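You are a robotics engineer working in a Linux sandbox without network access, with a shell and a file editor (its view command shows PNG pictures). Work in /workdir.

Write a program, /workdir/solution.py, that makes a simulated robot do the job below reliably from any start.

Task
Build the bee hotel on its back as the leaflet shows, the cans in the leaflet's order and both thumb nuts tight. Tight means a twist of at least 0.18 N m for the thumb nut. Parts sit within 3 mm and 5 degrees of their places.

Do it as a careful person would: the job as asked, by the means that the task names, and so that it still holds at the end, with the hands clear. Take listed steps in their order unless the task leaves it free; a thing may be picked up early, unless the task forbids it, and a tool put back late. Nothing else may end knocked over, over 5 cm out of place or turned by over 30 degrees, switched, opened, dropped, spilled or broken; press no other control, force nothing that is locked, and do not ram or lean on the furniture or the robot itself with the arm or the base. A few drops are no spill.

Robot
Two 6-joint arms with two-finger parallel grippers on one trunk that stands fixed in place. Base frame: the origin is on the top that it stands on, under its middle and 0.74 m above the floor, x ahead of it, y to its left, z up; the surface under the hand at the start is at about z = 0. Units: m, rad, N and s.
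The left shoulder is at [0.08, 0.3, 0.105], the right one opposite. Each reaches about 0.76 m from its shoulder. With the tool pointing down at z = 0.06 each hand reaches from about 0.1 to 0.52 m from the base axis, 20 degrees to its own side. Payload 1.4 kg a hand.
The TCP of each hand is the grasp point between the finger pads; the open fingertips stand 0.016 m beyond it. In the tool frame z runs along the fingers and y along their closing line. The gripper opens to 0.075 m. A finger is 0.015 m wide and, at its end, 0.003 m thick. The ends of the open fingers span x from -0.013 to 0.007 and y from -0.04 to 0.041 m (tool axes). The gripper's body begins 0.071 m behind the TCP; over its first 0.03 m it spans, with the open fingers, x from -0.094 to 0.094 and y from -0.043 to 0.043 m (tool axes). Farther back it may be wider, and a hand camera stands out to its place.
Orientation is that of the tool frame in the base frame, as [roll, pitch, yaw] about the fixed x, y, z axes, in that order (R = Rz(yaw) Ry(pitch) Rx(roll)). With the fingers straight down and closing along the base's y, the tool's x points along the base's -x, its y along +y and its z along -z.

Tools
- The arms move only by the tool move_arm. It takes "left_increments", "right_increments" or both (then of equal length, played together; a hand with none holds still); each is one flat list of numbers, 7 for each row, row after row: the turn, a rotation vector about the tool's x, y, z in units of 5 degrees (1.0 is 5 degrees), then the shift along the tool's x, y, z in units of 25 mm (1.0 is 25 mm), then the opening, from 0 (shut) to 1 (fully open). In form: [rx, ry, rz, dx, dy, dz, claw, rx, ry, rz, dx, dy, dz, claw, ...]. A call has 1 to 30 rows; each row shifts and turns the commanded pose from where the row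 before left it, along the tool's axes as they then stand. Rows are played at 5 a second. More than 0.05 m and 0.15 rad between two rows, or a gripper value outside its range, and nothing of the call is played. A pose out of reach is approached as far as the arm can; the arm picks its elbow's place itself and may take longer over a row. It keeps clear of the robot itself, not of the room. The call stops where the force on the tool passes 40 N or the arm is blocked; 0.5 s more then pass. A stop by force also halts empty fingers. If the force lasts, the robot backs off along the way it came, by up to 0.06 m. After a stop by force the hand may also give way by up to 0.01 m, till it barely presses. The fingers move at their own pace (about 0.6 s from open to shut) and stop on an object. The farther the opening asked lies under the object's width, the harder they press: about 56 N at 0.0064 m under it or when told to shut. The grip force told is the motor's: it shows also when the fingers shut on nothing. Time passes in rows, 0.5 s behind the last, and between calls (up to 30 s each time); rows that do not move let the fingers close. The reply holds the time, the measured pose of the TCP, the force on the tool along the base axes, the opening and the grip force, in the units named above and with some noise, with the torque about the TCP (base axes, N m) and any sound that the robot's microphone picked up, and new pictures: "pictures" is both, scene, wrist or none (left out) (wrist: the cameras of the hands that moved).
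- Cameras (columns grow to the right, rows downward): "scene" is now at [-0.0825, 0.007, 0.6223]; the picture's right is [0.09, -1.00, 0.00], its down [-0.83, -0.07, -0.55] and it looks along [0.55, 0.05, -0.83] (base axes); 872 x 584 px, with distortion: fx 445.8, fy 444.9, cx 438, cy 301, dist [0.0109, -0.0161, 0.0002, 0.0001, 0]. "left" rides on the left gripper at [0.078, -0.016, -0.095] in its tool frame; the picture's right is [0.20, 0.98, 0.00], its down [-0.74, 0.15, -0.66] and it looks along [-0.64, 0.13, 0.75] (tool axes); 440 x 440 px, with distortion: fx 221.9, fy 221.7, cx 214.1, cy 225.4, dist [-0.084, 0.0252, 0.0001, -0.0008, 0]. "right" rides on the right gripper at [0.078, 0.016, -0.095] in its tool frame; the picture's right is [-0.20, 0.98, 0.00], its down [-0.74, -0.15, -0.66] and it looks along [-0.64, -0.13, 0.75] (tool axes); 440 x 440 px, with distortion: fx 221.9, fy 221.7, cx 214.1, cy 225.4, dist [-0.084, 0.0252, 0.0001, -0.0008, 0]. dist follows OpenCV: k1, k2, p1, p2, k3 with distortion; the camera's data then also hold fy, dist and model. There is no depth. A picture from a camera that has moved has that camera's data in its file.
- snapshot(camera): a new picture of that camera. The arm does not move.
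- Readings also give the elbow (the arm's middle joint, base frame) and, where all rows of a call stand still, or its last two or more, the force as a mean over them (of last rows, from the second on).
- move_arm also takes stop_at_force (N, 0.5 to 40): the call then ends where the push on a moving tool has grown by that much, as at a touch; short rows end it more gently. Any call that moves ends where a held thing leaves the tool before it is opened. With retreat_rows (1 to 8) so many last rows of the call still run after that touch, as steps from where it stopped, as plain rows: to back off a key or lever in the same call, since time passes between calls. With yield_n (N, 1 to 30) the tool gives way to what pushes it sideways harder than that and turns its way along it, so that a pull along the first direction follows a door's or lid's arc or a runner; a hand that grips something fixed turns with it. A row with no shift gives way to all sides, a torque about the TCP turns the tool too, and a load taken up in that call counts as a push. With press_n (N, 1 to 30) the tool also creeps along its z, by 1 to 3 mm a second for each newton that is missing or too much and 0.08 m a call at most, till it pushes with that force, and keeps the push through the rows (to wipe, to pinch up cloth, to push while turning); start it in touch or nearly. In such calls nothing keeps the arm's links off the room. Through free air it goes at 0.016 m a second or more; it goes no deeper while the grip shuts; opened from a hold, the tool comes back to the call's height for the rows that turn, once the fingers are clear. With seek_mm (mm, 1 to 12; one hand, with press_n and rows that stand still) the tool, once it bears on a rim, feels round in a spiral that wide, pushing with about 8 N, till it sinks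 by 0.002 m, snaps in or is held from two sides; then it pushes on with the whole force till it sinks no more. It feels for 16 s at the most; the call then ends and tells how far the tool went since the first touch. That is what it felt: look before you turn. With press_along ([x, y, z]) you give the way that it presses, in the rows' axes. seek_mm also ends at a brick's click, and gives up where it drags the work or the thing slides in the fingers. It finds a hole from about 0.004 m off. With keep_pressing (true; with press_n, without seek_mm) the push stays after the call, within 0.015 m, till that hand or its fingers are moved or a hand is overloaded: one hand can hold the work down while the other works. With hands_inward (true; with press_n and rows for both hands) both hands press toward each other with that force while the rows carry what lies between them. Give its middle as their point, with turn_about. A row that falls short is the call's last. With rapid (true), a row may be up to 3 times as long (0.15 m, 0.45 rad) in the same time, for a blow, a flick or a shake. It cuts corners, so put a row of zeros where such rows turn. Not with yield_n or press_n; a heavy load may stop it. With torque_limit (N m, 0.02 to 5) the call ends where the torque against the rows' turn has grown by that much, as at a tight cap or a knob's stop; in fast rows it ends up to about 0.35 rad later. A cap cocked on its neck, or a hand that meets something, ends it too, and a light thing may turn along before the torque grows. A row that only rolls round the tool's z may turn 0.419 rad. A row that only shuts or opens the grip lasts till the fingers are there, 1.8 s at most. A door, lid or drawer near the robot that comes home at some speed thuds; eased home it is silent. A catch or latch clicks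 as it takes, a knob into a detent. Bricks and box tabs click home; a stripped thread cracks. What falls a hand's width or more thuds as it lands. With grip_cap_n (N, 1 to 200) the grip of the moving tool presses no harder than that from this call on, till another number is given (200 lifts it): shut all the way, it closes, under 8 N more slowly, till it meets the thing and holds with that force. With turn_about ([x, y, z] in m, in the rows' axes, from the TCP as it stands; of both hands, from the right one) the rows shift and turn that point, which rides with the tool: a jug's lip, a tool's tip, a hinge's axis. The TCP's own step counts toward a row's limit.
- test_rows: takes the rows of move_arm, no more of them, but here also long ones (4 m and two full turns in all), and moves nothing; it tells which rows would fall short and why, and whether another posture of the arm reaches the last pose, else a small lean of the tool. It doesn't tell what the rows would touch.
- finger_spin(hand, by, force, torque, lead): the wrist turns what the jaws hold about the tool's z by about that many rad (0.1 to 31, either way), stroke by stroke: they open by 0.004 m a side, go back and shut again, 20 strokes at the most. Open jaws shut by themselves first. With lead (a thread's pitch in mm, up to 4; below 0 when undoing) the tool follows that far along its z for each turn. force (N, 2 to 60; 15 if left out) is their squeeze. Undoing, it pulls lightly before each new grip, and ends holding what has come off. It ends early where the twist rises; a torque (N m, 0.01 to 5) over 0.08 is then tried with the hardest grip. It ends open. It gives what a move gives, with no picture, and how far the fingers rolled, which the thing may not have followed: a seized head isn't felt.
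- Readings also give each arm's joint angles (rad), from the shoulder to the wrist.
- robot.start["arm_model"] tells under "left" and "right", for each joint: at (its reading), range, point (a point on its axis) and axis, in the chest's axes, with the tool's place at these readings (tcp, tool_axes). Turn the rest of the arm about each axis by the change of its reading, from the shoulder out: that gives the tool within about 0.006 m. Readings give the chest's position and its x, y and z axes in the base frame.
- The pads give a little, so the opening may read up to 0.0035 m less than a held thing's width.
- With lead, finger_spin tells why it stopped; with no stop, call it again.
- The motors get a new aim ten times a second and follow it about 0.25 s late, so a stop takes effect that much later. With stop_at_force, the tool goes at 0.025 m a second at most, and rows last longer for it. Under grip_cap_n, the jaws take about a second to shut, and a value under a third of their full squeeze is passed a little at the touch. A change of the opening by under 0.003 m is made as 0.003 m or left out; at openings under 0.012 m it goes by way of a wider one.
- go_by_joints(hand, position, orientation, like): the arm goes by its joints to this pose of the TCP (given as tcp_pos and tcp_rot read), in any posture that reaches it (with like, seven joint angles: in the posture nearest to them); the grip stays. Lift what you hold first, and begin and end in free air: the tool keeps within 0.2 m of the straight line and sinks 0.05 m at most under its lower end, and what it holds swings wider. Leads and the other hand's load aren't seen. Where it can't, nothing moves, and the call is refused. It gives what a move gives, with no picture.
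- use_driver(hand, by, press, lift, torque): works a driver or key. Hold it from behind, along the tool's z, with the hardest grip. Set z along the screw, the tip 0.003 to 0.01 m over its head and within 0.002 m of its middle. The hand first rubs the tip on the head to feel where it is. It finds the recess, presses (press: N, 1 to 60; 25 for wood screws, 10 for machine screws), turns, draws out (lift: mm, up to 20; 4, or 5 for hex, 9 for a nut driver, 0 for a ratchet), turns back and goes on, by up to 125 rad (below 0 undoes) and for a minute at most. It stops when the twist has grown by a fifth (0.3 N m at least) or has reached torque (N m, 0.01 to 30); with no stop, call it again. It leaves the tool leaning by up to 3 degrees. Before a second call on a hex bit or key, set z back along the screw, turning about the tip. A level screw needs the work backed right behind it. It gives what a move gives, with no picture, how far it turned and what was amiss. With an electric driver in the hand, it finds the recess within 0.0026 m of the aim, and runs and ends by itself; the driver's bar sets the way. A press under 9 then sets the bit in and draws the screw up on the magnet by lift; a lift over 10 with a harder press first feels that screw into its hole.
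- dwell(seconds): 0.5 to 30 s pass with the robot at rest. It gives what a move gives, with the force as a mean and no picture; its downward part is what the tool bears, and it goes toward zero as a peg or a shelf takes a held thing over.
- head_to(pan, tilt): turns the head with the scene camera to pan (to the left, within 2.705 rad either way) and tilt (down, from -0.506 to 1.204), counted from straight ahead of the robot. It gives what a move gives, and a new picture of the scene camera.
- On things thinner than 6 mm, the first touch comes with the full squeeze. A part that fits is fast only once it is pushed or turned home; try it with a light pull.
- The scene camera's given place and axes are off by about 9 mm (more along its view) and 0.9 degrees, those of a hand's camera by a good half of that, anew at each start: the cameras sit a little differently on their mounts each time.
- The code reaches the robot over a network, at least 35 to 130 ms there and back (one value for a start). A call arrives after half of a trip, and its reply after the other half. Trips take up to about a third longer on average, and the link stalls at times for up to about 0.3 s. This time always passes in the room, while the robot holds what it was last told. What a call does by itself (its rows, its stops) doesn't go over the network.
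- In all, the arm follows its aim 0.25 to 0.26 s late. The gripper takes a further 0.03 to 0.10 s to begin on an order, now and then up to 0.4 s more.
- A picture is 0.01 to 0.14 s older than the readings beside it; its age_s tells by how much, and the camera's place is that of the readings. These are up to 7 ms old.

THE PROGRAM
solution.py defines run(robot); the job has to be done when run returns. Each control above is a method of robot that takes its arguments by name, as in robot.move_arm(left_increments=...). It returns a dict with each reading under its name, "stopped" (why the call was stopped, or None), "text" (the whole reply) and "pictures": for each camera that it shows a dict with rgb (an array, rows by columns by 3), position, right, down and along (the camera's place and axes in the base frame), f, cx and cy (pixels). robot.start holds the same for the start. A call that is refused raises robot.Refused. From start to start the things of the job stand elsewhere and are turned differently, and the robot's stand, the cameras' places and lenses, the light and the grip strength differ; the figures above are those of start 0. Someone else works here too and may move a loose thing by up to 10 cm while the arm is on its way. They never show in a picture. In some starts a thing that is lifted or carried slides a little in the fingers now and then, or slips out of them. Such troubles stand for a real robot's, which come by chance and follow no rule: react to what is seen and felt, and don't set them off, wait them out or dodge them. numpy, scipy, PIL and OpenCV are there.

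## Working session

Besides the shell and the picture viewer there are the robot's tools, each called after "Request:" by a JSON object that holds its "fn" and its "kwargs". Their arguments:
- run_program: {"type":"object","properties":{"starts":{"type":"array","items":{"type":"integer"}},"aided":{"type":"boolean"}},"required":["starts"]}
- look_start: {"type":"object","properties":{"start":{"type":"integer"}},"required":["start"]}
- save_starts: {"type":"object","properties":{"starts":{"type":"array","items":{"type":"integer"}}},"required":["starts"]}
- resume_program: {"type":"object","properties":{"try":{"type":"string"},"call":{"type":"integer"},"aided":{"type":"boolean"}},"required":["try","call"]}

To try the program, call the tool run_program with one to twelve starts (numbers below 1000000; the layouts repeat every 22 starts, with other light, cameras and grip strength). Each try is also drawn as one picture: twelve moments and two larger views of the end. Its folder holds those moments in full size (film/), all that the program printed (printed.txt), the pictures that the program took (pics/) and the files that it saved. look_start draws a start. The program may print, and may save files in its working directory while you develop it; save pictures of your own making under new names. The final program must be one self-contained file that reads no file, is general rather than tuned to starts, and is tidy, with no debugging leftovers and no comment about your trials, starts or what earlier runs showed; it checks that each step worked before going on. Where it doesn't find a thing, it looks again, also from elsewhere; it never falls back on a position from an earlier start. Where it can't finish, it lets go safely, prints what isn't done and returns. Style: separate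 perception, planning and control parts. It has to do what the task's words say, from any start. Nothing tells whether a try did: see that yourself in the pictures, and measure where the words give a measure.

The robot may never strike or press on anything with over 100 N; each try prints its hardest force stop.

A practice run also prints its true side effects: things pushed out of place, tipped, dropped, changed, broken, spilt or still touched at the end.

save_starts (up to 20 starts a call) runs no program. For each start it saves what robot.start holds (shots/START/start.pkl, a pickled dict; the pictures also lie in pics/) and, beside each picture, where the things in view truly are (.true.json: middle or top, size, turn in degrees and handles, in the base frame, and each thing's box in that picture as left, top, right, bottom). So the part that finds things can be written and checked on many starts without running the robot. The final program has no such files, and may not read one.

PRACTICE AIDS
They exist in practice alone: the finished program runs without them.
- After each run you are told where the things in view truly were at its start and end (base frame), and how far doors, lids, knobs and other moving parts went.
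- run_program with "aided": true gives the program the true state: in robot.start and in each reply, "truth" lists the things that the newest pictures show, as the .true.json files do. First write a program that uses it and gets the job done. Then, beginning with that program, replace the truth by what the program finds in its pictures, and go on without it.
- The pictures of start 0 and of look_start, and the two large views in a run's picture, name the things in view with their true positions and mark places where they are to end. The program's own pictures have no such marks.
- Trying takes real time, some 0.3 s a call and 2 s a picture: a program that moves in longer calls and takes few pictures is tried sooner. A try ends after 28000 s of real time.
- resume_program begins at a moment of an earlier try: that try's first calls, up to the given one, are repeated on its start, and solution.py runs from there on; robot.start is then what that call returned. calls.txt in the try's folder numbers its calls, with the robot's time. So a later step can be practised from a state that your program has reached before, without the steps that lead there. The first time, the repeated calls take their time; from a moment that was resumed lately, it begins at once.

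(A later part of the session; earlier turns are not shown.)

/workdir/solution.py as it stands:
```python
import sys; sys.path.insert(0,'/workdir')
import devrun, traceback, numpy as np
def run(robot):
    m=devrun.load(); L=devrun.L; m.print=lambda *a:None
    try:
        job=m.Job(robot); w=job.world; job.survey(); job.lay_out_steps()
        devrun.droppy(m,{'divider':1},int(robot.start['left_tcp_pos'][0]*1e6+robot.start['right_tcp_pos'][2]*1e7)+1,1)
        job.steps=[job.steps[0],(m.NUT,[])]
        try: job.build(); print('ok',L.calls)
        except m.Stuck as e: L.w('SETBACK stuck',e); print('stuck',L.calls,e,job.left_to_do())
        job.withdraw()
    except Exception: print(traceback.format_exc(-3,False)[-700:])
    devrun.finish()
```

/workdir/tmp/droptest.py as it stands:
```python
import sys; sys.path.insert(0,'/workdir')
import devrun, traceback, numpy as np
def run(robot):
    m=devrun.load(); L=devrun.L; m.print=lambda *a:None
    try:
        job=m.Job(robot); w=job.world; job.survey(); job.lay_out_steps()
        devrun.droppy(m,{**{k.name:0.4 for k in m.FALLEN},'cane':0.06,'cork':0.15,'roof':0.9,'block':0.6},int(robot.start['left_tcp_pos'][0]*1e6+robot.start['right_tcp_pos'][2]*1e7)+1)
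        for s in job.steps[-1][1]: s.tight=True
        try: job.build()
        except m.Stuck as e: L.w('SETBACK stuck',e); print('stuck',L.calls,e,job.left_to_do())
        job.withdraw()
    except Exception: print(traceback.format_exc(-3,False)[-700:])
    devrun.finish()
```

```bash
cd /workdir && cat src/i_control.py src/k_job.py
```

```text
# ======================================================================================
# Control: moving the soft arms to where they are truly wanted
# ======================================================================================

class Link:
    """Passes calls to the robot, and their replies to the world."""

    def __init__(self, robot, world):
        self.robot, self.world = robot, world

    def call(self, name, **arguments):
        reply = getattr(self.robot, name)(**arguments)
        note("call", name, arguments, reply)  #dev
        return reply, self.world.take(reply)

    def picture(self, camera):
        view = self.call("snapshot", camera=camera)[1][camera]
        if not self.world.is_at_rest(view):
            self.call("dwell", seconds=1.0)
            view = self.call("snapshot", camera=camera)[1][camera]
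        return view

    def turn_head(self, pan, tilt):
        self.call("head_to", pan=pan, tilt=tilt)
        return self.picture("scene")


class Arm:
    """One arm. Its joints stick within a band round their command, so each command leads by that band."""

    FRICTION = np.array([0.31, 0.32, 0.66, 0.38, 0.44, 0.31]) * DEG
    RUBBING = np.array([0, 0.06, 0, 0, 0, 0]) * DEG                 # more friction per N m
    GIVE = np.array([0.2, 0.17, 0.23, 0.21, 0.24, 0.13]) * DEG      # steps this small need only part of the lead
    DROOP = np.array([0, 0.07, 0.14, 0.04, 0, 0]) * DEG
    SOFTNESS = np.array([0, 0.5, 0.5, 2, 2, 0]) * DEG               # per N m of a load

    def __init__(self, link, hand, start):
        self.link, self.hand, self.tool = link, hand, link.world.tools[hand]
        self.command, self.opening = read_pose(start, hand), FULL_OPENING
        self.bias, self.touching, self.barred = np.zeros(6), False, False

    def commands_for(self, path):
        """The joint commands that bring the arm through true joint postures, and the readings to expect."""
        tool, readings = self.tool, path - self.tool.error(path)
        steps, lag = np.diff(np.vstack([tool.reading, readings]), axis=0), tool.lag
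        for reading, step in zip(readings, steps):
            lag = np.clip(lag - 2 * step, -tool.BACKLASH, tool.BACKLASH)
            reading += tool.lag - lag
        steps = np.diff(np.vstack([tool.reading, readings]), axis=0)
        lead = (self.FRICTION + self.RUBBING * np.abs(tool.torques(path))) * np.tanh(steps / self.GIVE)
        commands = readings + lead + self.bias - self.DROOP - self.SOFTNESS * tool.torques(path, 0.0)
        return np.clip(commands, tool.linkage.low + 0.003, tool.linkage.high - 0.003), readings

    def learn(self, wanted):
        """Shifts later commands by some of what the last one fell short."""
        short = wanted - self.tool.reading
        gain = np.interp(np.abs(short), (0.3 * DEG, 0.8 * DEG), (0.08, 0.5))
        self.bias = np.clip(0.95 * self.bias + gain * short, -0.7 * DEG, 0.7 * DEG)

    def send(self, poses, **options):
        """Plays rows through commanded poses of the tool; gives the last reply."""
        rows = []
        for pose in poses:
            parts = math.ceil(max(1e-9, *np.linalg.norm(twist_between(self.command, pose).reshape(2, 3), axis=1) / (0.14, 45)))
            for left in range(parts, 0, -1):
                step = twist_between(self.command, pose) / left
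                rows.append([*(step[:3] / (5 * DEG)), *(step[3:] / 25), self.opening / FULL_OPENING])
                self.command = twisted(self.command, step)
        for first in range(0, len(rows), 30):
            flat = [float(value) for row in rows[first:first + 30] for value in row]
            reply = self.link.call("move_arm", **{f"{self.hand}_increments": flat}, **options)[0]
            self.barred = any("out of reach" in key for key in reply)
            if reply["stopped"] or self.barred:
                self.command = read_pose(reply, self.hand)
                break
        return reply

    def follow(self, path):
        """Goes through true joint postures, one a row."""
        commands, readings = self.commands_for(np.array(path))
        start = self.tool.reading  #dev
        reply = self.send(self.tool.linkage.forward(commands))
        note("follow", self, readings[-1] - start, readings[-1] - self.tool.reading)  #dev
        return reply

    def travel(self, postures):
        """Moves the joints from posture to posture, easing in and out of each."""
        path, here = [], self.tool.joints()
        for posture in postures:
            length = np.abs((posture - here) * (420, 350, 300, 220, 220, 200)).max()
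            if length > 0.01:
                shares = np.linspace(0, 1, 2 + int(length / 32 + math.sqrt(length / 30)))[1:]
                path += [here + (posture - here) * (0.5 * share + 0.5 * share ** 2 * (3 - 2 * share)) for share in shares]
            here = posture
        return self.follow(path or [here])

    def line(self, goal, step=8.0):
        """Moves the tool along a straight line to a true pose."""
        here = self.tool.pose()
        twist = twist_between(here, goal)
        count = math.ceil(max(np.linalg.norm(twist[3:]) / step, np.linalg.norm(twist[:3]) / 0.08, 1e-9))
        poses = np.array([twisted(here, twist * (index + 1) / count) for index in range(count)])
        return self.follow(self.tool.joints_for(poses)[0])

    def nudge(self, goal, free=True):
        """A short step to a true pose. It goes by the joints, which is the most exact way."""
        (command,), (reading,) = self.commands_for(self.tool.joints_for(goal[None])[0])
        pose = self.tool.linkage.forward(command)
        start = self.tool.reading  #dev
        try:
            reply = self.link.call("go_by_joints", hand=self.hand, position=(pose[:3, 3] / 1000).tolist(),
                                   orientation=Rotation.from_matrix(pose[:3, :3]).as_euler("xyz").tolist(),
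                                   like=np.insert(command, 2, 0).tolist())[0]
            self.command, self.barred = read_pose(reply, self.hand) if reply["stopped"] else pose, False
        except self.link.robot.Refused as refusal:
            note("refused", str(refusal))  #dev
            reply = self.send([pose])
        short = self.tool.pose()[2, 3] - goal[2, 3]
        self.touching = reply[f"{self.hand}_contact_force"][2] + 9.81 * self.tool.load() > 4 and short > 0.8
        if free and not (self.touching or self.barred or reply["stopped"]):
            self.learn(reading)
        note("follow", self, reading - start, reading - self.tool.reading)  #dev
        return reply

    def miss(self, goal, points):
        """How far the worst of some points of the tool lies sideways from where it should be, and how far above."""
        offsets = apply(self.tool.pose(), points) - apply(goal, points)
        return np.linalg.norm(offsets[:, :2], axis=1).max(), offsets[:, 2].mean()

    def settle(self, goal, points, tolerance, tries=4):
        """Nudges until the points lie within tolerance sideways or the tool touches; gives whether that came about."""
        for _ in range(tries):
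            self.nudge(goal)
            sideways, upward = self.miss(goal, points)
            note("settle", self, sideways, upward)  #dev
            if self.touching or (sideways < tolerance and abs(upward) < 1.2 + tolerance):
                return True
            if self.barred:
                break
        return False

    def set_fingers(self, opening, **options):
        self.opening = opening
        return self.send([self.command] * 2, **options)


# ======================================================================================
# The job
# ======================================================================================

class Job:
    PATIENCE = 30           # attempts in a row that may bring the work no further
    CAN_TOLERANCE = 2.1     # mm, which leaves room for the error of the estimate

    def __init__(self, robot):
        self.hands = Hands(robot)
        self.world, self.link, self.planner = self.hands.world, self.hands.link, self.hands.planner
        self.first_views = self.world.take(robot.start)
        self.colours, self.steps, self.move, self.least_merit = None, [], None, 0.05

    def study(self, view, merit):
        """Refines the known things from a view, and adds the ones that it shows for the first time."""
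        world = self.world
        if view.camera != "scene":
            world.see_fingers(view)
        world.see_all(view)
        world.discover(view, merit)
        if world.one(LEAFLET) and not self.colours:
            self.colours = world.can_order(view)

    def look_round(self):
        """Goes over the table with the hands' cameras for as long as something is missing."""
        for reach, headings in ((370, (0, 30, 60)), (250, (-40, 10, 55, 95)), (150, (-70, 0, 70))):
            for hand, side in zip(HANDS, (1, -1)):
                for heading in np.array(headings) * side * DEG:
                    point = self.world.tools[hand].linkage.base + (reach * math.cos(heading), reach * math.sin(heading), 40)
                    if self.world.missing() and self.hands.visit(hand, point):
                        self.study(self.link.picture(hand), self.least_merit)
                        self.study(self.link.picture("scene"), 0.0)
        if self.world.missing():
            self.least_merit = max(self.least_merit - 0.1, -0.15)

    def look_over(self):
        """Studies the table with the head camera, the arms out of its way."""
        for hand in HANDS:
            self.hands.park(hand)
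        for pan, merit in ((0.45, 0.1), (-0.45, 0.1), (0.15, 0.0)):
            self.study(self.link.turn_head(pan, 1.0), merit)

    def read_leaflet(self):
        """If no view so far has shown the order of the cans, looks at the leaflet's drawings from close by."""
        leaflet = self.world.one(LEAFLET)
        for drawing, hand, roll in itertools.product(CAN_DRAWINGS, HANDS, (0.0, 0.9, -0.9)):
            if leaflet and not self.colours and self.hands.visit(hand, apply(leaflet.pose(), on_leaflet(drawing[::2])), roll):
                self.study(self.link.picture(hand), 0.05)
                self.study(self.link.picture("scene"), 0.0)

    def survey(self):
        """Finds the things, reads the leaflet, and learns from the frame how the cameras and joints are off."""
        world = self.world
        for hand in HANDS:
            world.see_fingers(self.first_views[hand])
        world.discover(self.first_views["scene"], 0.15)
        self.look_over()
        if not world.one(FRAME):
            self.look_round()
        for hand, roll in itertools.product(HANDS[::-1], (0.0, -0.9, 0.9)):
            if world.one(FRAME) and self.hands.visit(hand, apply(world.one(FRAME).pose(), (-20, 0, 40)), roll):
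                self.study(self.link.picture(hand), 0.05)
        self.look_round()
        self.read_leaflet()
        note("survey", self.colours, [kind.name for kind in world.missing()])  #dev

    def lay_out_steps(self):
        """The leaflet's steps: each kind of part with its seats."""
        frame, block, roof = (self.world.one(kind) for kind in (FRAME, BLOCK, ROOF))
        if not (frame and block and roof and self.colours):
            raise Stuck("the frame, the cane block, the roof or the leaflet's order of the cans is not to be seen")

        def in_frame(x, y, floor=FLOOR, rim=WALL):
            return Seat(frame, level_pose(x, y, floor), rim - floor)

        self.steps = [
            (DIVIDER, [in_frame(x, 0) for x in SLOTS]),
            (BLOCK, [in_frame(*BLOCK_SPOT)]),
            (CANE, [Seat(block, level_pose(*hole, BLOCK.height - BLOCK_HOLE_DEPTH), BLOCK_HOLE_DEPTH) for hole in BLOCK_HOLES]),
            *((CANS[colour], [in_frame(*spot)]) for colour, spot in zip(self.colours, CAN_SPOTS)),
            (CORK, [in_frame(*hole, POCKET, SHELF) for hole in CORK_HOLES]),
            (LOG, [in_frame(*LOG_HOLE, POCKET, SHELF)]),
            (ROOF, [in_frame(STUDS[0][0], 0, WALL, STUD_TOP)]),
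            (NUT, [Seat(roof, level_pose(0, y, ROOF_THICKNESS + THREAD), THREAD_MOUTH) for _, y in STUDS])]

    def loose(self, kind):
        return [part for part in self.world.all_of(kind) if not part.fitted]

    def examine(self, part):
        """Looks from several sides at the place where a part has gone or seems to be. Only these views can tell."""
        searches = []
        for hand, roll in itertools.product(HANDS, (-0.9, 0.9)):
            if self.hands.visit(hand, (*part.pose()[:2, 3], 70), roll):
                view = self.link.picture(hand)
                self.world.see_all(view)
                searches.append(self.world.search_in(view, [part], ahead=2))
        for hand in HANDS:
            self.hands.park(hand)
        searches.append(self.world.search_in(self.link.picture("scene"), [part], ahead=2))
        self.world.trace([search for search in searches if search], part, min(self.least_merit, -0.05))

    def search_by(self, way):
        """Searches the table in some way, and examines each lost part that seems to turn up."""
        gone = {part: part.pose() for part in self.world.lost}
        way()
        for part, pose in gone.items():
            if part in self.world.things:
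                self.examine(part)
            if part in self.world.lost:
                part.local = pose

    def search(self):
        """Looks for what is missing: from afar, where it has gone, and all over the table."""
        self.search_by(self.look_over)
        for part in list(self.world.lost):
            self.examine(part)
        self.search_by(self.look_round)
        if self.world.missing():
            self.world.mirages.clear()

    def draw_out(self, part):
        """Rakes a loose part that is hard to grip to a freer place, if it can, and finds it there."""
        if not part.parent and (plan := self.planner.rake_for(part)):
            self.hands.rake(part, *plan)
            self.examine(part)
            raise Setback(f"the {part.kind.name} had to be drawn out first")

    def fetch(self, kind, seats):
        """Picks up a part for one of the seats."""
        note("checkpoint", self)  #dev
        self.move = None
        self.hands.glance()
        if self.world.lost or not self.loose(kind):
            self.search()
        if self.world.lost or not self.loose(kind):
            raise Setback(f"a {(self.world.lost[0].kind.upright if self.world.lost else kind).name} is not to be found")
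        parts = [part for part in self.loose(kind) if part.kind.righted][:1] or self.loose(kind)
        move = self.planner.next_move(parts, seats)
        if move.cost > self.planner.DEAR:
            self.draw_out(move.part)
        if move.cost == np.inf:
            raise Setback(f"no hand can bring the {kind.name} to its place")
        self.move = move
        note("plan", move.part.kind.name, move.hand, move.cost, "cramped" if move.makeshift else "direct" if move.seat.owner else "relay")  #dev
        self.hands.pick(move)

    def bring(self, kind, seats):
        """Takes a part to its seat, or to a stop on the table if it has to be righted or needs another grip."""
        if not self.hands.holder():
            self.fetch(kind, seats)
        move = self.move
        if move.part.kind.righted and move.seat.owner:
            self.world.count_as_righted(move.part)
            move.seat = self.planner.stop_for(move.hand, move.seat)
        seat, failures = move.seat, sum(failed is move for failed in self.planner.failed)
        if move.makeshift or failures > 1 or self.planner.turn_at(Room(self.world), move.hand, seat)[1] == np.inf:
            seat = self.planner.stop_for(move.hand, seat if seat.owner else seats[0])
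        (Threading if kind.twist and seat.owner else Placing)(self.hands, move.hand, seat).run()

    def check_cans(self, seats):
        """The cans may shift as they are let go, or as the next one goes in: those that stand off count as loose again."""
        cans = [seat.part for seat in seats]
        for can in cans:
            self.world.belief.loosen(can.span, spread(0.01, (2, 2, 0.01)))
        middle = cans[1].top()
        options = itertools.product(HANDS if middle[1] > 0 else HANDS[::-1], (0.7, -0.7))
        for hand in itertools.islice((hand for hand, roll in options if self.hands.visit(hand, middle, roll, steep=True)), 2):
            self.hands.look(hand, [seats[0].owner, *cans])
        note("cans", *[seat.offset() for seat in seats])  #dev
        for seat in seats:
            if seat.offset() > self.CAN_TOLERANCE and seat.tries < 3:
                seat.part.fitted, seat.tries = False, seat.tries + 1

    def seats(self):
        return [seat for _, seats in self.steps for seat in seats]

    def advance(self):
        """Does the next thing that the leaflet asks for."""
        for kind, seats in self.steps:
            if empty := [seat for seat in seats if not seat.part]:
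                self.bring(kind, empty)
                cans = [seats[0] for other, seats in self.steps if other.roomy]
                if kind.roomy and all(seat.part for seat in cans):
                    self.check_cans(cans)
                return
        note("checkpoint", self)  #dev
        self.move, seat = None, next(seat for seat in self.steps[-1][1] if not seat.tight)
        seat.tries += 1
        Screwing(self.hands, seat, (180 if seat.tries < 2 else 90 if seat.tries < 4 else 60) * DEG).run()

    def recover(self):
        """Gets the hands clear after a setback."""
        for hand, arm in self.hands.arms.items():
            if arm.tool.pose()[2, 3] < 125:
                self.hands.rise(hand, 35, self.planner.way_out(arm.tool.pose(), 0))
            if not arm.tool.held and arm.opening < 1:
                arm.set_fingers(40)

    def build(self):
        """Works till all is done, or till too many attempts in a row have brought it no further."""
        furthest, attempts = 0, 0
        while self.left_to_do():
            done = sum(bool(seat.part) + seat.tight for seat in self.seats())
            furthest, attempts = (done, 1) if done > furthest else (furthest, attempts + 1)
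            if attempts > self.PATIENCE:
                raise Stuck("the work does not get on")
            try:
                self.advance()
            except Setback as setback:
                note("SETBACK", str(setback))  #dev
                print(f"Trying again: {setback}.")
                self.planner.failed += [self.move] if self.move else []
                self.recover()
            for seat in self.seats():
                if seat.part and not seat.part.fitted:
                    seat.part, seat.turns = None, 0.0

    def withdraw(self):
        """Puts down what a hand still holds, and parks both arms."""
        hand = self.hands.holder()
        for attempt in range(4):
            try:
                self.recover()
                if self.hands.holder() and attempt < 2:
                    Placing(self.hands, hand, self.planner.stop_for(hand, self.move.seat)).run()
                if self.hands.holder():
                    self.hands.lay_down(hand)
                for each in HANDS:
                    self.hands.park(each)
                return
            except (Setback, Stuck) as trouble:
                print(f"While withdrawing: {trouble}.")

    def left_to_do(self):
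        if not self.steps:
            return ["everything"]
        unplaced = [(kind, sum(not seat.part for seat in seats)) for kind, seats in self.steps]
        loose_nuts = sum(not seat.tight for seat in self.steps[-1][1])
        return ([f"{count} x {kind.name} to place" for kind, count in unplaced if count]
                + [f"{loose_nuts} x thumb nut to tighten"] * bool(loose_nuts))


def run(robot):
    job = Job(robot)
    try:
        job.survey()
        job.lay_out_steps()
        job.build()
    except (Stuck, Setback, robot.Refused) as trouble:
        print(f"Stopping: {trouble}.")
    job.withdraw()
    left = job.left_to_do()
    print(f"Not done: {', '.join(left)}." if left else "The bee hotel is built, and both thumb nuts are tight.")
```

```bash
cd /workdir && cat src/j_skills.py
```

```text
# ======================================================================================
# Control: looking, picking, placing and screwing
# ======================================================================================

class Hands:
    """The skills from which the job is put together."""

    GENTLE_GRIP = 20    # N, for a part that sits askew or near an edge of the pads

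    def __init__(self, robot):
        self.world = World(robot.start)
        note("world", self.world)  #dev
        self.link = Link(robot, self.world)
        self.planner = Planner(self.world)
        self.arms = {hand: Arm(self.link, hand, robot.start) for hand in HANDS}
        self.dice = np.random.default_rng(0)

    def holder(self):
        return next((hand for hand in HANDS if self.world.tools[hand].held), None)

    def check(self, hand, reply):
        """Raises a setback if the held part has gone, or the hand has met something."""
        tool = self.world.tools[hand]
        if (part := tool.held) and tool.opening < 0.7 * tool.gap - 1:
            self.world.lose(part)
            raise Setback(f"the {part.kind.name} has slipped out")
        if reply["stopped"]:
            raise Setback(f"the {hand} hand was stopped: {reply['stopped']}")

    def go(self, hand, goal):
        arm, start = self.arms[hand], self.world.tools[hand].joints()
        self.check(hand, arm.travel(self.planner.route(Room(self.world), hand, goal)))
        if np.abs(arm.tool.joints() - goal).max() > 0.15:
            self.check(hand, arm.travel(self.planner.route(Room(self.world), hand, start)))
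            raise Setback(f"the {hand} arm does not get there that way")

    def park(self, hand):
        goal = self.planner.parked(hand)
        if np.abs(goal - self.world.tools[hand].joints()).max() > 0.1:
            self.go(hand, goal)

    def rise(self, hand, height, way=UP):
        """Lifts the hand along a straight line, leaning it only where the arm is too short."""
        arm, pivot = self.arms[hand], self.planner.lowest_point(hand)
        start = arm.tool.pose()
        steps = np.linspace(0, height, 2 + int(height / 10))[1:]
        path = [self.planner.reachable(hand, shifted(start, step * way), pivot) for step in steps]
        arm.touching = False
        return arm.follow([joints for joints in path if joints is not None] or [arm.tool.joints()])

    def approach(self, hand, pose, opening=None):
        self.park(other_hand(hand))
        goal = self.planner.reachable(hand, pose, self.planner.lowest_point(hand))
        if goal is None:
            raise Setback(f"the {hand} hand cannot get there")
        if opening is not None and abs(opening - self.arms[hand].opening) > 1:
            self.arms[hand].set_fingers(opening)
        self.go(hand, goal)

    def visit(self, hand, point, roll=0.0, steep=False):
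        """Brings a hand's camera over a place; gives whether that hand has got there."""
        goal = self.planner.viewpoint(Room(self.world), hand, np.asarray(point, float), roll, steep)
        if goal is None:
            return False
        try:
            self.park(other_hand(hand))
            self.go(hand, goal)
        except Setback as setback:
            print(f"Leaving out a view: {setback}.")
            return False
        return True

    def look(self, camera, things):
        """Takes a picture. Gives, for each of the things, whether it is where it is believed."""
        seen = self.world.see_all(self.link.picture(camera), things)
        return [seen[thing] for thing in things]

    def glance(self):
        """Checks the table with the head camera, and finds what has been moved."""
        view = self.link.picture("scene")
        for thing, seen in self.world.see_all(view).items():
            if seen is False and thing.kind is not LEAFLET:
                self.world.find_again(view, thing, 130)

    def look_for(self, hand, thing):
        """Searches round the place where a thing has been, with the hand's camera and then with the head's."""
        if thing.kind.righted and thing in self.world.things:
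            self.world.lose(thing)      # it may have tipped on
        elif not any(self.world.find_again(self.link.picture(camera), thing, 130) for camera in (hand, "scene")):
            self.park(hand)
            if not self.world.find_again(self.link.picture("scene"), thing, 200) and thing.kind.width and thing in self.world.things:
                self.world.lose(thing)
        raise Setback(f"the {thing.kind.name} has moved")

    def straddle(self, hand, part, grip, way=UP):
        """Brings the open fingers down on both sides of a part."""
        arm, kind = self.arms[hand], part.kind
        tips, opening = pads_on(kind), approach_opening(kind)

        def above(height):
            return shifted(part.pose() @ grip, height * way)

        def look():
            seen = self.look(hand, part.lineage())
            note("pick", kind.name, hand, seen, part.pose(), "pitch", (math.pi - lean_of(grip)) / DEG)  #dev
            if not any(seen):
                self.look_for(hand, part.lineage()[0])

        self.approach(hand, above(kind.depth + 25), opening)
        look()
        if self.planner.costs(Room(self.world), hand, above(2.5)[None], opening - 2, 8 * way)[0] == np.inf:
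            raise Setback(f"there is no room round the {kind.name}")
        arm.settle(above(kind.depth + 6), tips, 0.15 * (opening - kind.width))
        look()
        self.check(hand, arm.line(above(4)))
        arm.settle(above(0), tips, 1.2, 3)
        sideways, upward = arm.miss(above(0), tips)
        if upward > 0.35 * kind.depth or (arm.barred and sideways > 2.5):
            raise Setback(f"the fingers do not get down beside the {kind.name}")

    def pinch(self, hand, part, force):
        arm, kind = self.arms[hand], part.kind
        arm.set_fingers(0, grip_cap_n=force)
        width = arm.tool.opening
        note("width", width)  #dev
        if not -4 < width - kind.width < 2:
            arm.set_fingers(approach_opening(kind))
            if width < 0.3 * kind.width:
                self.world.lose(part)
            raise Setback(f"the fingers have missed the {kind.name}")

    def pick(self, move):
        hand, part, grip = move.hand, move.part, move.grip
        sunk, lineage = Room(self.world, [part]).headroom(part.kind, part.pose(), 1), part.lineage()
        way = self.planner.way_out(part.pose() @ grip, sunk)
        self.straddle(hand, part, grip, way)
        self.pinch(hand, part, self.GENTLE_GRIP if move.makeshift else FULL_GRIP)
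        self.world.grasp(hand, part)
        self.check(hand, self.rise(hand, sunk + 14, way))
        seen = self.look(hand, lineage)
        note("held", seen, inverse(part.local))  #dev

    def rake(self, part, hand, path):
        """Draws a part along with the shut fingers."""
        arm, before = self.arms[hand], part.pose()[:3, 3]
        self.approach(hand, shifted(path[0], 35 * UP), 0)
        self.look(hand, [part])
        path = shifted(path, part.pose()[:3, 3] - before)
        arm.settle(shifted(path[0], 15 * UP), FINGERTIP * UP[None], 1.0)
        self.check(hand, arm.line(path[0], 4.0))
        self.check(hand, arm.follow(arm.tool.joints_for(path)[0]))
        self.check(hand, self.rise(hand, 40))

    def lay_down(self, hand):
        """Lowers the held part straight down till something bears it, and lets go."""
        arm = self.arms[hand]
        for _ in range(int(arm.tool.pose()[2, 3] / 5)):
            if not arm.touching:
                arm.nudge(shifted(arm.tool.pose(), -5 * UP), free=False)
        arm.set_fingers(release_opening(arm.tool.gap))
        self.world.release(hand, None)
        self.rise(hand, 50)


class Placing:
    """Brings the part that a hand holds into a seat."""

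    ATTEMPTS = 7

    def __init__(self, hands, hand, seat):
        self.hands, self.world, self.hand, self.seat = hands, hands.world, hand, seat
        self.arm = hands.arms[hand]
        self.part, room = self.arm.tool.held, Room(self.world)
        self.kind = self.part.kind
        self.twist = hands.planner.turn_at(room, hand, seat)[0]
        self.clear = max(room.headroom(self.kind, seat.pose(), 6), seat.depth)
        self.anchors = seat.owner.lineage() if seat.owner else []
        self.offset = np.eye(4)

    def above(self, height, yaw=0.0):
        """The tool's pose that holds the part so high over its seat."""
        return self.seat.pose() @ self.offset @ level_pose(0, 0, height, yaw) @ self.twist @ inverse(self.part.local)

    def heights(self):
        """Of the corners of the part's foot, over its seat."""
        return apply(inverse(self.seat.pose()) @ self.part.pose(), self.kind.foot)[:, 2]

    def foot(self):
        """In the tool's axes."""
        return apply(self.part.local, self.kind.foot)

    def aim(self, height, tolerance, tries=3):
        return self.arm.settle(self.above(height), self.foot(), tolerance, tries)

    def step_to(self, height, yaw=0.0):
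        self.hands.check(self.hand, self.arm.nudge(self.above(height, yaw), free=False))

    def look(self):
        self.world.belief.loosen(self.part.span, 0.004 * self.part.leeway())
        *seen, _ = self.hands.look(self.hand, [*self.anchors, self.part])
        if False in seen and True not in seen:
            self.hands.rise(self.hand, max(5, self.clear + 15 - self.heights().min()))
            self.hands.look_for(self.hand, self.anchors[0])

    def arrive(self):
        note("place", self.kind.name, self.seat.pose(), "clear", self.clear)  #dev
        self.hands.approach(self.hand, self.above(self.clear + 16))
        self.look()
        if self.hands.planner.turn_at(Room(self.world), self.hand, self.seat)[1] == np.inf:
            raise Setback(f"the {self.kind.name} does not go in with this grip")
        self.aim(self.clear + 10, 1.5, 4)
        if self.clear > self.seat.depth + 4 and not self.arm.touching:
            self.look()
            self.hands.check(self.hand, self.arm.line(self.above(self.seat.depth + 10)))

    def line_up(self):
        """Holds the part just over the rim."""
        for _ in range(2):
            self.look()
            if self.aim(self.seat.depth + 3.5, 0.3 + 0.35 * self.kind.lead_in):
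                return
        if self.seat.owner and self.arm.miss(self.above(0), self.foot())[0] > 3 + self.kind.lead_in:
            raise Setback(f"the {self.kind.name} cannot be lined up with its seat")

    def lower(self):
        """Goes down in steps for as long as the part slides in; gives whether it has got home."""
        rim = aim = self.seat.depth
        for step in (4.5, 5.5, 10, 11, 11, 11, 5, 5):
            height = self.heights().max()
            inside = height < rim - 4
            if not rim or height < 3.5 or height - aim > (10 if inside else 6.5) or (self.arm.touching and not inside):
                break
            aim = max(aim - step, min(0, aim - 3))
            self.step_to(aim)
            if self.kind.period and step < 5:
                self.look()
            note("  enter", self.arm.miss(self.above(0), apply(self.part.local, self.kind.foot))[0], self.heights().max() - aim)  #dev
        return self.heights().max() < 6

    def back_out(self):
        """Lifts the part off whatever stopped it, and learns from the height at which that was."""
        heights, rim = self.heights(), self.seat.depth
        note("  blocked", heights.min() - rim, heights.max() - rim)  #dev
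        if self.seat.owner and self.arm.touching and 1 < heights.min() - rim < 9:
            self.world.touch(self.part, self.seat.owner, self.kind.foot[heights.argmin()], self.seat.local[2, 3] + rim)
        self.hands.check(self.hand, self.hands.rise(self.hand, max(4, rim + 8 - self.heights().min())))
        self.world.belief.loosen(self.part.span, 0.1 * self.part.leeway())
        self.hands.look("scene", [self.part])

    def insert(self):
        for attempt in range(self.ATTEMPTS):
            scatter = self.hands.dice.normal(size=3) * self.kind.lead_in * min(0.25 * attempt, 0.8)
            self.offset = level_pose(*scatter[:2], 0, scatter[2] / 100)
            self.line_up()
            if self.lower():
                return
            self.back_out()
        raise Setback(f"the {self.kind.name} does not go in")

    def set_down(self):
        """Goes on down till the seat bears the part; without a push if that could slide it off its place."""
        if self.kind.roomy and self.seat.owner:
            self.look()
            self.aim(2.0, 0.8, 2)
            self.aim(0.6, 0.6)
        for push in () if self.kind.roomy and self.seat.owner else (2, 4.5, 7):
            if not self.arm.touching:
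                self.step_to(-push)
        note("  down", self.heights().min(), self.heights().max())  #dev

    def let_go(self):
        self.arm.nudge(shifted(self.arm.tool.pose(), 0.3 * UP), free=False)
        self.arm.set_fingers(release_opening(self.arm.tool.gap))
        self.world.release(self.hand, self.seat.owner)
        if lean_of(self.seat.local) > DEG:
            self.world.enter(self.kind, level_pose(*self.seat.local[:2, 3], 0, yaw_of(self.part.local)), self.part)
        elif not self.seat.owner:
            self.world.settle(self.part)
        way = -self.arm.tool.pose()[:3, 2] if self.kind.height > 100 else UP       # back from a part that towers over the fingers
        self.hands.check(self.hand, self.hands.rise(self.hand, self.kind.depth + 18, way))

    def sits_right(self):
        seen = self.hands.look(self.hand, [*self.anchors, self.part])
        note("placed", seen, twist_between(self.seat.pose() @ self.twist, self.part.pose()) / np.r_[DEG, DEG, DEG, 1, 1, 1])  #dev
        offsets = apply(self.part.pose(), self.kind.foot) - apply(self.seat.pose() @ self.twist, self.kind.foot)
        return seen[-1] is not False and np.abs(offsets).max() < 5.0

    def verify(self):
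        """Looks at the part in its seat; if that leaves a doubt, again from two other sides."""
        for roll in (None, 0.9, -0.9):
            if roll:
                self.world.belief.loosen(self.part.span, self.part.leeway())
                self.hands.visit(self.hand, self.part.top(), roll)
            if self.sits_right() or not self.seat.owner:
                break
        else:
            raise Setback(f"the {self.kind.name} does not sit right")
        if self.seat.owner:
            self.world.settle(self.part, self.seat.local @ self.twist)
            self.seat.part, self.part.fitted = self.part, True

    def run(self):
        self.arrive()
        self.insert()
        self.set_down()
        self.let_go()
        self.verify()


class Threading(Placing):
    """Sets a nut on its stud and turns it till the thread has caught."""

    ATTEMPTS = 3

    def back_out(self):
        """A nut that has met the stud off its middle may have tilted between the fingers."""
        super().back_out()
        self.world.belief.loosen(self.part.span, self.part.at_pinch(spread((0.1, 6, 0.1), 0.1)))

    def lower(self):
        for aim in (0, -2.5, -4.5):
            if not self.arm.touching:
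                self.step_to(aim)
        height, twist = self.heights().max(), self.kind.twist
        note("  nut on", height, self.arm.miss(self.above(0), apply(self.part.local, self.kind.foot))[0])  #dev
        if not -3 < height < THREAD_MOUTH + 1.5:
            return False
        turning = np.array([self.above(height - 3, -twist * share) for share in np.linspace(0.2, 1, 5)])
        self.hands.check(self.hand, self.arm.follow(self.arm.tool.joints_for(turning)[0]))
        height = self.heights().max()
        self.step_to(height + 6.5, -twist)
        note("  nut pull", height, self.heights().max() - height)  #dev
        if self.heights().max() > height + 2.5:
            return False
        self.twist = level_pose(0, 0, 0, -twist) @ self.twist
        return True

    def set_down(self):
        self.step_to(self.heights().max() - 1)


class Screwing:
    """Runs a nut that has caught its thread down the stud, stroke by stroke, and tightens it."""

    LIGHT_GRIP = 11         # N; the fingers slip before they can overtighten
    AIMED_TORQUE = 0.45     # N m as read, well beyond what the wrist's friction and the reading's scatter add
    LEAST_TORQUE = 0.33     # N m as read, enough where the hardest grip slips

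    def __init__(self, hands, seat, widest):
        self.hands, self.world, self.seat, self.nut = hands, hands.world, seat, seat.part
        self.hand, self.grip, self.first, self.last = hands.planner.sweep(self.nut, widest)
        self.arm, self.heading = hands.arms[self.hand], self.first
        note("nut sweep", self.hand, (math.pi - lean_of(self.grip)) / DEG, (self.first - self.last) / DEG)  #dev

    def pose(self, heading):
        return level_pose(*self.nut.pose()[:3, 3], heading) @ self.grip

    def height(self):
        """Of the nut over the roof."""
        return self.nut.local[2, 3] - ROOF_THICKNESS

    def look(self):
        return self.hands.look(self.hand, self.nut.lineage())

    def swing(self, heading):
        """Turns the hand about the stud; gives the twist that the wrist feels then."""
        headings = np.linspace(self.heading, heading, 2 + int(abs(heading - self.heading) / 0.13))[1:]
        reply = self.arm.follow(self.arm.tool.joints_for(np.array([self.pose(each) for each in headings]))[0])
        self.hands.check(self.hand, reply)
        self.heading, fingers = heading, self.arm.tool.pose()[:3, 2]
        return np.dot(reply[f"{self.hand}_torque"], fingers) / fingers[2]

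    def take_hold(self, force):
        """Goes back to where a stroke begins, and grips the nut there."""
        if self.heading != self.first:
            self.arm.set_fingers(approach_opening(NUT) - 2)
            self.look()
            self.swing(self.first)
            if not any(self.look()):
                raise Setback("the thumb nut is not where it was")
            self.arm.settle(self.pose(self.first), pads_on(NUT), 1.0, 2)
        self.hands.pinch(self.hand, self.nut, force)

    def run_down(self):
        turns = max((THREAD + 0.6) / THREAD_PITCH - self.seat.turns, (self.height() - 1.5) / THREAD_PITCH)
        stroke = (self.first - self.last) / (2 * math.pi)
        for _ in range(math.ceil(turns / stroke)):
            self.take_hold(self.LIGHT_GRIP)
            torque = self.swing(self.last)
            self.seat.turns += stroke
            self.world.sink(self.nut, min(THREAD_PITCH * stroke, max(self.height(), 0)))
            note("  nut stroke", self.height(), torque)  #dev

    def tighten(self):
        """Turns on in small steps with the hardest grip; gives whether the twist has risen far enough."""
        torques = [0.0]
        for _ in range(math.ceil(3 * math.pi / (self.first - self.last))):
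            self.take_hold(FULL_GRIP)
            while self.heading > self.last:
                torques.append(self.swing(max(self.last, self.heading - (2.5 if torques[-1] > 0.17 else 8) * DEG)))
                note("  nut torque", torques[-1])  #dev
                if torques[-1] > self.AIMED_TORQUE or sum(torque > self.LEAST_TORQUE for torque in torques) > 7:
                    return True
        return False

    def run(self):
        hands = self.hands
        try:
            hands.straddle(self.hand, self.nut, inverse(self.nut.pose()) @ self.pose(self.first))
            self.run_down()
            tight = self.tighten()
        finally:
            self.arm.set_fingers(approach_opening(NUT) - 2, grip_cap_n=FULL_GRIP)
        hands.check(self.hand, hands.rise(self.hand, 30))
        self.world.belief.loosen(self.nut.span, spread(0.01, (0.01, 0.01, 1.5)))
        self.look()
        note("nut done", tight, self.height())  #dev
        if not tight or self.height() > 3.0:
            raise Setback("the thumb nut is not tight on the roof")
        self.seat.tight = True
```

```bash
cd /workdir && cp tmp/droptest.py solution.py && cat devrun.py && cat lg.py
```

```text
"""Development harness: runs src/ with logging."""
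import glob,os,sys,time,pickle,traceback
import numpy as np, cv2
cv2.setNumThreads(1)
np.set_printoptions(precision=2,suppress=True,linewidth=220)
G={}
class Log:
    def __init__(s): s.f=None; s.calls=0; s.clock=0; s.t0=time.time(); s.view=None; s.im=None; s.n=0; s.world=None; s.tag=''; s.record=[]
    def w(s,*a):
        if s.f is None: s.f=open('log.txt','a')
        print('%4d %6.1f'%(s.calls,s.clock),*a,file=s.f,flush=True)
    def canvas(s,view):
        if view is not s.view:
            s.flush(); s.view=view; s.n+=1; s.name='ov/%03d_%s%s.jpg'%(s.calls,s.tag,view.camera); s.s=2 if view.camera!='scene' else 1.5
            s.im=cv2.resize((255*(view.rgb[:,:,::-1]/255.)**.75).astype(np.uint8),None,fx=s.s,fy=s.s,interpolation=cv2.INTER_CUBIC)
            if os.path.exists(s.name): s.im=cv2.imread(s.name)
        return s.im
    def flush(s):
        if s.im is not None: os.makedirs('ov',exist_ok=True); cv2.imwrite(s.name,s.im,[1,88]); s.im=None; s.view=None
    def dots(s,view,shape,pose,col,bl=()):
        im=s.canvas(view); o=G['Outline'](view,shape,pose,list(bl))
        for p in view.project(G['apply'](pose,o.points)): cv2.circle(im,tuple(np.round(((p+.5)*s.s-.5)*16).astype(int).tolist()),12,col,-1,cv2.LINE_AA,4)
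L=Log()
def tw(t): return '[%s | %s]'%(' '.join('%.2f'%x for x in np.degrees(t[:3])),' '.join('%.1f'%x for x in t[3:]))
def ps(P): return '(%.1f %.1f %.1f y%.1f l%.1f)'%(*P[:3,3],np.degrees(G['yaw_of'](P)),np.degrees(G['lean_of'](P)))
def note(what,*a):
    if isinstance(what,G['Thing']):
        view,fit,exp=a[:3]
        if fit is None: return L.w('   see',what.kind.name,None,*a[3:])
        L.w('   see',view.camera,what.kind.name,'%.2f s%.0f n%d'%(fit.score,fit.surprise,fit.count),tw(G['twist_between'](exp,fit.pose)),*a[3:])
        L.dots(view,what.kind.shape,fit.pose,(0,255,0) if fit.score>=.85*what.kind.least[1] else (0,0,255),L.world.blockers(view.camera,[what]))
    elif what=='fingers':
        view,fit=a; L.w('   fingers',view.camera,fit and '%.2f s%.0f'%(fit.score,fit.surprise))
        if fit: L.dots(view,G['finger_shape'](view.camera,L.world.tools[view.camera].opening),fit.pose,(255,255,0))
    elif what=='sightings':
        if a[2]: L.w('   sightings',a[0].camera,a[1].name,' '.join('%.2f/%.2f@%d,%d'%(x.colour,x.fit.score,*x.pose[:2,3]) for x in sorted(a[2],key=lambda x:-x.merit)[:3]))
    elif what=='trace':
        L.w('  trace',len(a[0]),*['%s %.2f/%.2f %s'%(x.kind.name.split()[-1],x.colour,x.fit.score,ps(x.pose)) for x in a[1][:3]])
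        os.makedirs('tr',exist_ok=True); save((L.world,[(s.view.camera,{'rgb':s.view.rgb,**{k:v for k,v in s.view.__dict__.items() if k in('size','focal','centre','lens','read_pose','table_tint')}},s.to_camera,s.blockers) for s in a[0]]),'tr/%d.pkl'%L.calls)
        for i,s in enumerate(a[0] if a[1] else []):
            L.tag='t%d'%i; L.dots(s.view,a[1][0].kind.shape,s.to_camera@a[1][0].pose,(255,0,255),s.blockers); L.flush()
        L.tag=''
    elif what=='adopt':
        L.w('  adopt',a[1].kind.name,ps(a[1].pose()),'merit %.2f'%a[2].merit); L.dots(a[0],a[1].kind.shape,a[2].fit.pose,(255,0,255))
    elif what=='call':
        name,args,r=a; L.calls+=1; L.clock=r.get('clock',L.clock); L.flush()
        L.record.append((name,args,{k:v for k,v in r.items() if k not in('pictures','text')}))
        if name not in('snapshot',):
            h=args.get('hand') or ('left' if 'left_increments' in args else 'right' if 'right_increments' in args else None)
            short={k:(len(v)//7 if 'increments' in k else v) for k,v in args.items()}
            odd={k:v for k,v in r.items() if not any(x in k for x in('tcp_','contact_force','_torque','gripper_','joint angles','elbow','mean force','chest','head pan','joints allow','pictures','text','clock','truth')) and v is not None}
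            if odd or name not in('move_arm','go_by_joints') or (len(short)>1 and name=='move_arm'): L.w('  call',name,short,odd,*([r[h+'_contact_force'],r[h+'_torque'],r[h+'_gripper_width']] if h and h+'_torque' in r else []))
        L.last=r
    elif what=='follow':
        arm=a[0]; L.w('     mv',arm.hand[0],'d',np.degrees(a[1]),'err',np.degrees(a[2]),'bias',np.degrees(arm.bias),'F',L.last.get(arm.hand+'_contact_force'))
    elif what=='settle': L.w('    settle %.2f %.2f'%a[1:])
    elif what=='order': L.w('  order',a[1])
    elif what=='world': L.world=a[0]
    elif what=='checkpoint': checkpoint(*a)
    else: L.w(what,*[ps(x) if isinstance(x,np.ndarray) and x.shape==(4,4) else ('%.2f'%x if isinstance(x,float) else np.array(x) if isinstance(x,tuple) else x) for x in a])
def kinds(m): return {k.name:k for k in [*m.ON_THE_TABLE,m.DIVIDER,m.CANE,*[k for f in getattr(m,"FALLEN",{}).values() for k in f]]}
def save(obj,name,robot=None):
    m=sys.modules['devsrc']
    class P(pickle.Pickler):
        def persistent_id(s,o):
            if isinstance(o,m.Kind): return o.name
            if robot is not None and o is robot: return 'robot'
            if isinstance(o,m.View): return 'view'
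    P(open(name,'wb')).dump(obj)
def restore(name,robot=None):
    m=sys.modules['devsrc']; K=kinds(m)
    class U(pickle.Unpickler):
        def persistent_load(s,i): return robot if i=='robot' else K.get(i)
    return U(open(name,'rb')).load()
def checkpoint(job):
    os.makedirs('cp',exist_ok=True); save(job,'cp/%d.pkl'%L.calls,job.link.robot); L.w('checkpoint')
def resume(robot,run,call):
    job=restore('/workdir/runs/%s/cp/%d.pkl'%(run,call),robot); L.world=job.world; L.calls=call; return job
def load(path=None):
    G['note']=note; G['__name__']='devsrc'
    import types; m=types.ModuleType('devsrc'); sys.modules['devsrc']=m
    src=''.join(open(f).read() for f in sorted(glob.glob('/workdir/src/*.py')))
    if path: src=open(path).read()
    open('all.py','w').write(src); m.note=note
    exec(compile(src,os.path.abspath('all.py'),'exec'),m.__dict__); G.update(m.__dict__); return m
def finish():
    L.flush(); pickle.dump(L.record,open('record.pkl','wb')); print('calls',L.calls,'clock',L.clock,'real %.0f'%(time.time()-L.t0),'cpu %.0f'%time.process_time())
def droppy(m,chance,seed=0,most=99):
    "lets go of parts during their carry, to practise the recovery; chance: kind name -> probability"
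    rng=np.random.default_rng(seed); arrive,follow=m.Placing.arrive,m.Arm.follow; st={'armed':False,'n':0}
    def arr(s):
        st['armed']=bool(s.seat.owner) and st['n']<most and rng.random()<chance.get(s.kind.name,0)*(0.15 if s.part.has_fallen else 1)
        try: arrive(s)
        finally: st['armed']=False
    def fol(s,path):
        if not(st['armed'] and s.tool.held and len(path)>3): return follow(s,path)
        st['armed']=False; st['n']+=1; k=int(rng.integers(1,min(len(path)-1,14))); poses=s.tool.linkage.forward(s.commands_for(np.array(path[:k+2]))[0]); rows=[]
        for i,pose in enumerate(poses):
            parts=m.math.ceil(max(1e-9,*np.linalg.norm(m.twist_between(s.command,pose).reshape(2,3),axis=1)/(0.14,45)))
            for left in range(parts,0,-1):
                step=m.twist_between(s.command,pose)/left; s.command=m.twisted(s.command,step)
                rows+=[*(step[:3]/(5*m.DEG)),*(step[3:]/25),0 if i<k else min(1,(s.tool.held.kind.width+8)/75)]
        r=s.link.call('move_arm',**{s.hand+'_increments':[float(x) for x in rows[:210]]})[0]; s.command=m.read_pose(r,s.hand) if r['stopped'] or len(rows)>210 else s.command
        L.w('SETBACK dropped on purpose',s.tool.held.kind.name,ps(s.tool.held.pose())); s.link.call('dwell',seconds=1.0)
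        return s.set_fingers(0)
    m.Placing.arrive,m.Arm.follow=arr,fol
"python3 lg.py run [from to [regex]] [-v|-s]: compact log"
import sys,re
run=sys.argv[1]; a=[x for x in sys.argv[2:] if not x.startswith('-')]; lo,hi=(int(a[0]),int(a[1])) if a else (0,1e9); pat=a[2] if len(a)>2 else None
out=[]
for l in open(f'/workdir/runs/{run}/log.txt'):
    try: n=int(l.split()[0])
    except: continue
    if not lo<=n<=hi: continue
    t=l[12:].strip()
    if '-s' in sys.argv:
        if re.match('plan |trace|cans|adopt|SETBACK|blocked|down|placed|survey|refused|call|nut',t):
            t=re.sub(r'\s+',' ',t).replace('[ ','[')
            if t.startswith('plan') : out.append('\n%d '%n+t[5:].replace(' direct',''))
            elif t.startswith('adopt') and n<60: pass
            elif t.startswith('blocked'): out.append('B'+'/'.join('%.1f'%float(x) for x in t.split()[1:]))
            elif t.startswith('down'): out.append('D%.1f'%float(t.split()[-1]))
            elif t.startswith('placed'):
                s=re.findall(r'True|False|None',t); v=[float(x) for x in t[t.rindex('[')+1:-1].split()]
                out.append(''.join(x[0] for x in s)+('' if max(map(abs,v))<2.5 else str([round(x,1) for x in v]).replace(',','')))
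            elif t.startswith('call'):
                if 'out of reach' in t: out.append('OOR')
                elif "'stopped'" in t: out.append('STOP(%s)'%t[t.index("'stopped'")+11:][:70])
                elif 'sound' in t or 'heard' in t: out.append(t[:160])
            elif t.startswith('refused'): out.append('ref')
            elif t.startswith('nut stroke'): out.append('%.1f/%02.0f'%(float(t.split()[2]),100*float(t.split()[3])))
            elif t.startswith('nut torque'): out.append('%02.0f'%(100*float(t.split()[2])))
            elif t.startswith('nut sweep'): out.append('\n%d '%n+t[4:])
            else: out.append(t[:200].replace('nut ','') if t.startswith('nut') else t[:200])
    elif '-v' in sys.argv or not re.match('see |mv |sightings|fingers|checkpoint|route',t) or (pat and re.search(pat,t)): out.append('\n%d %s'%(n,re.sub(r'\s+',' ',t)[:170]))
o=' '.join(out)
if '-q' in sys.argv: o='\n'.join(x for x in o.split('\n') if not re.fullmatch(r'\d+ [a-z ]+ [\d\.]+ D-?[0-2]\.\d T+ ?',x))
print(o)
```

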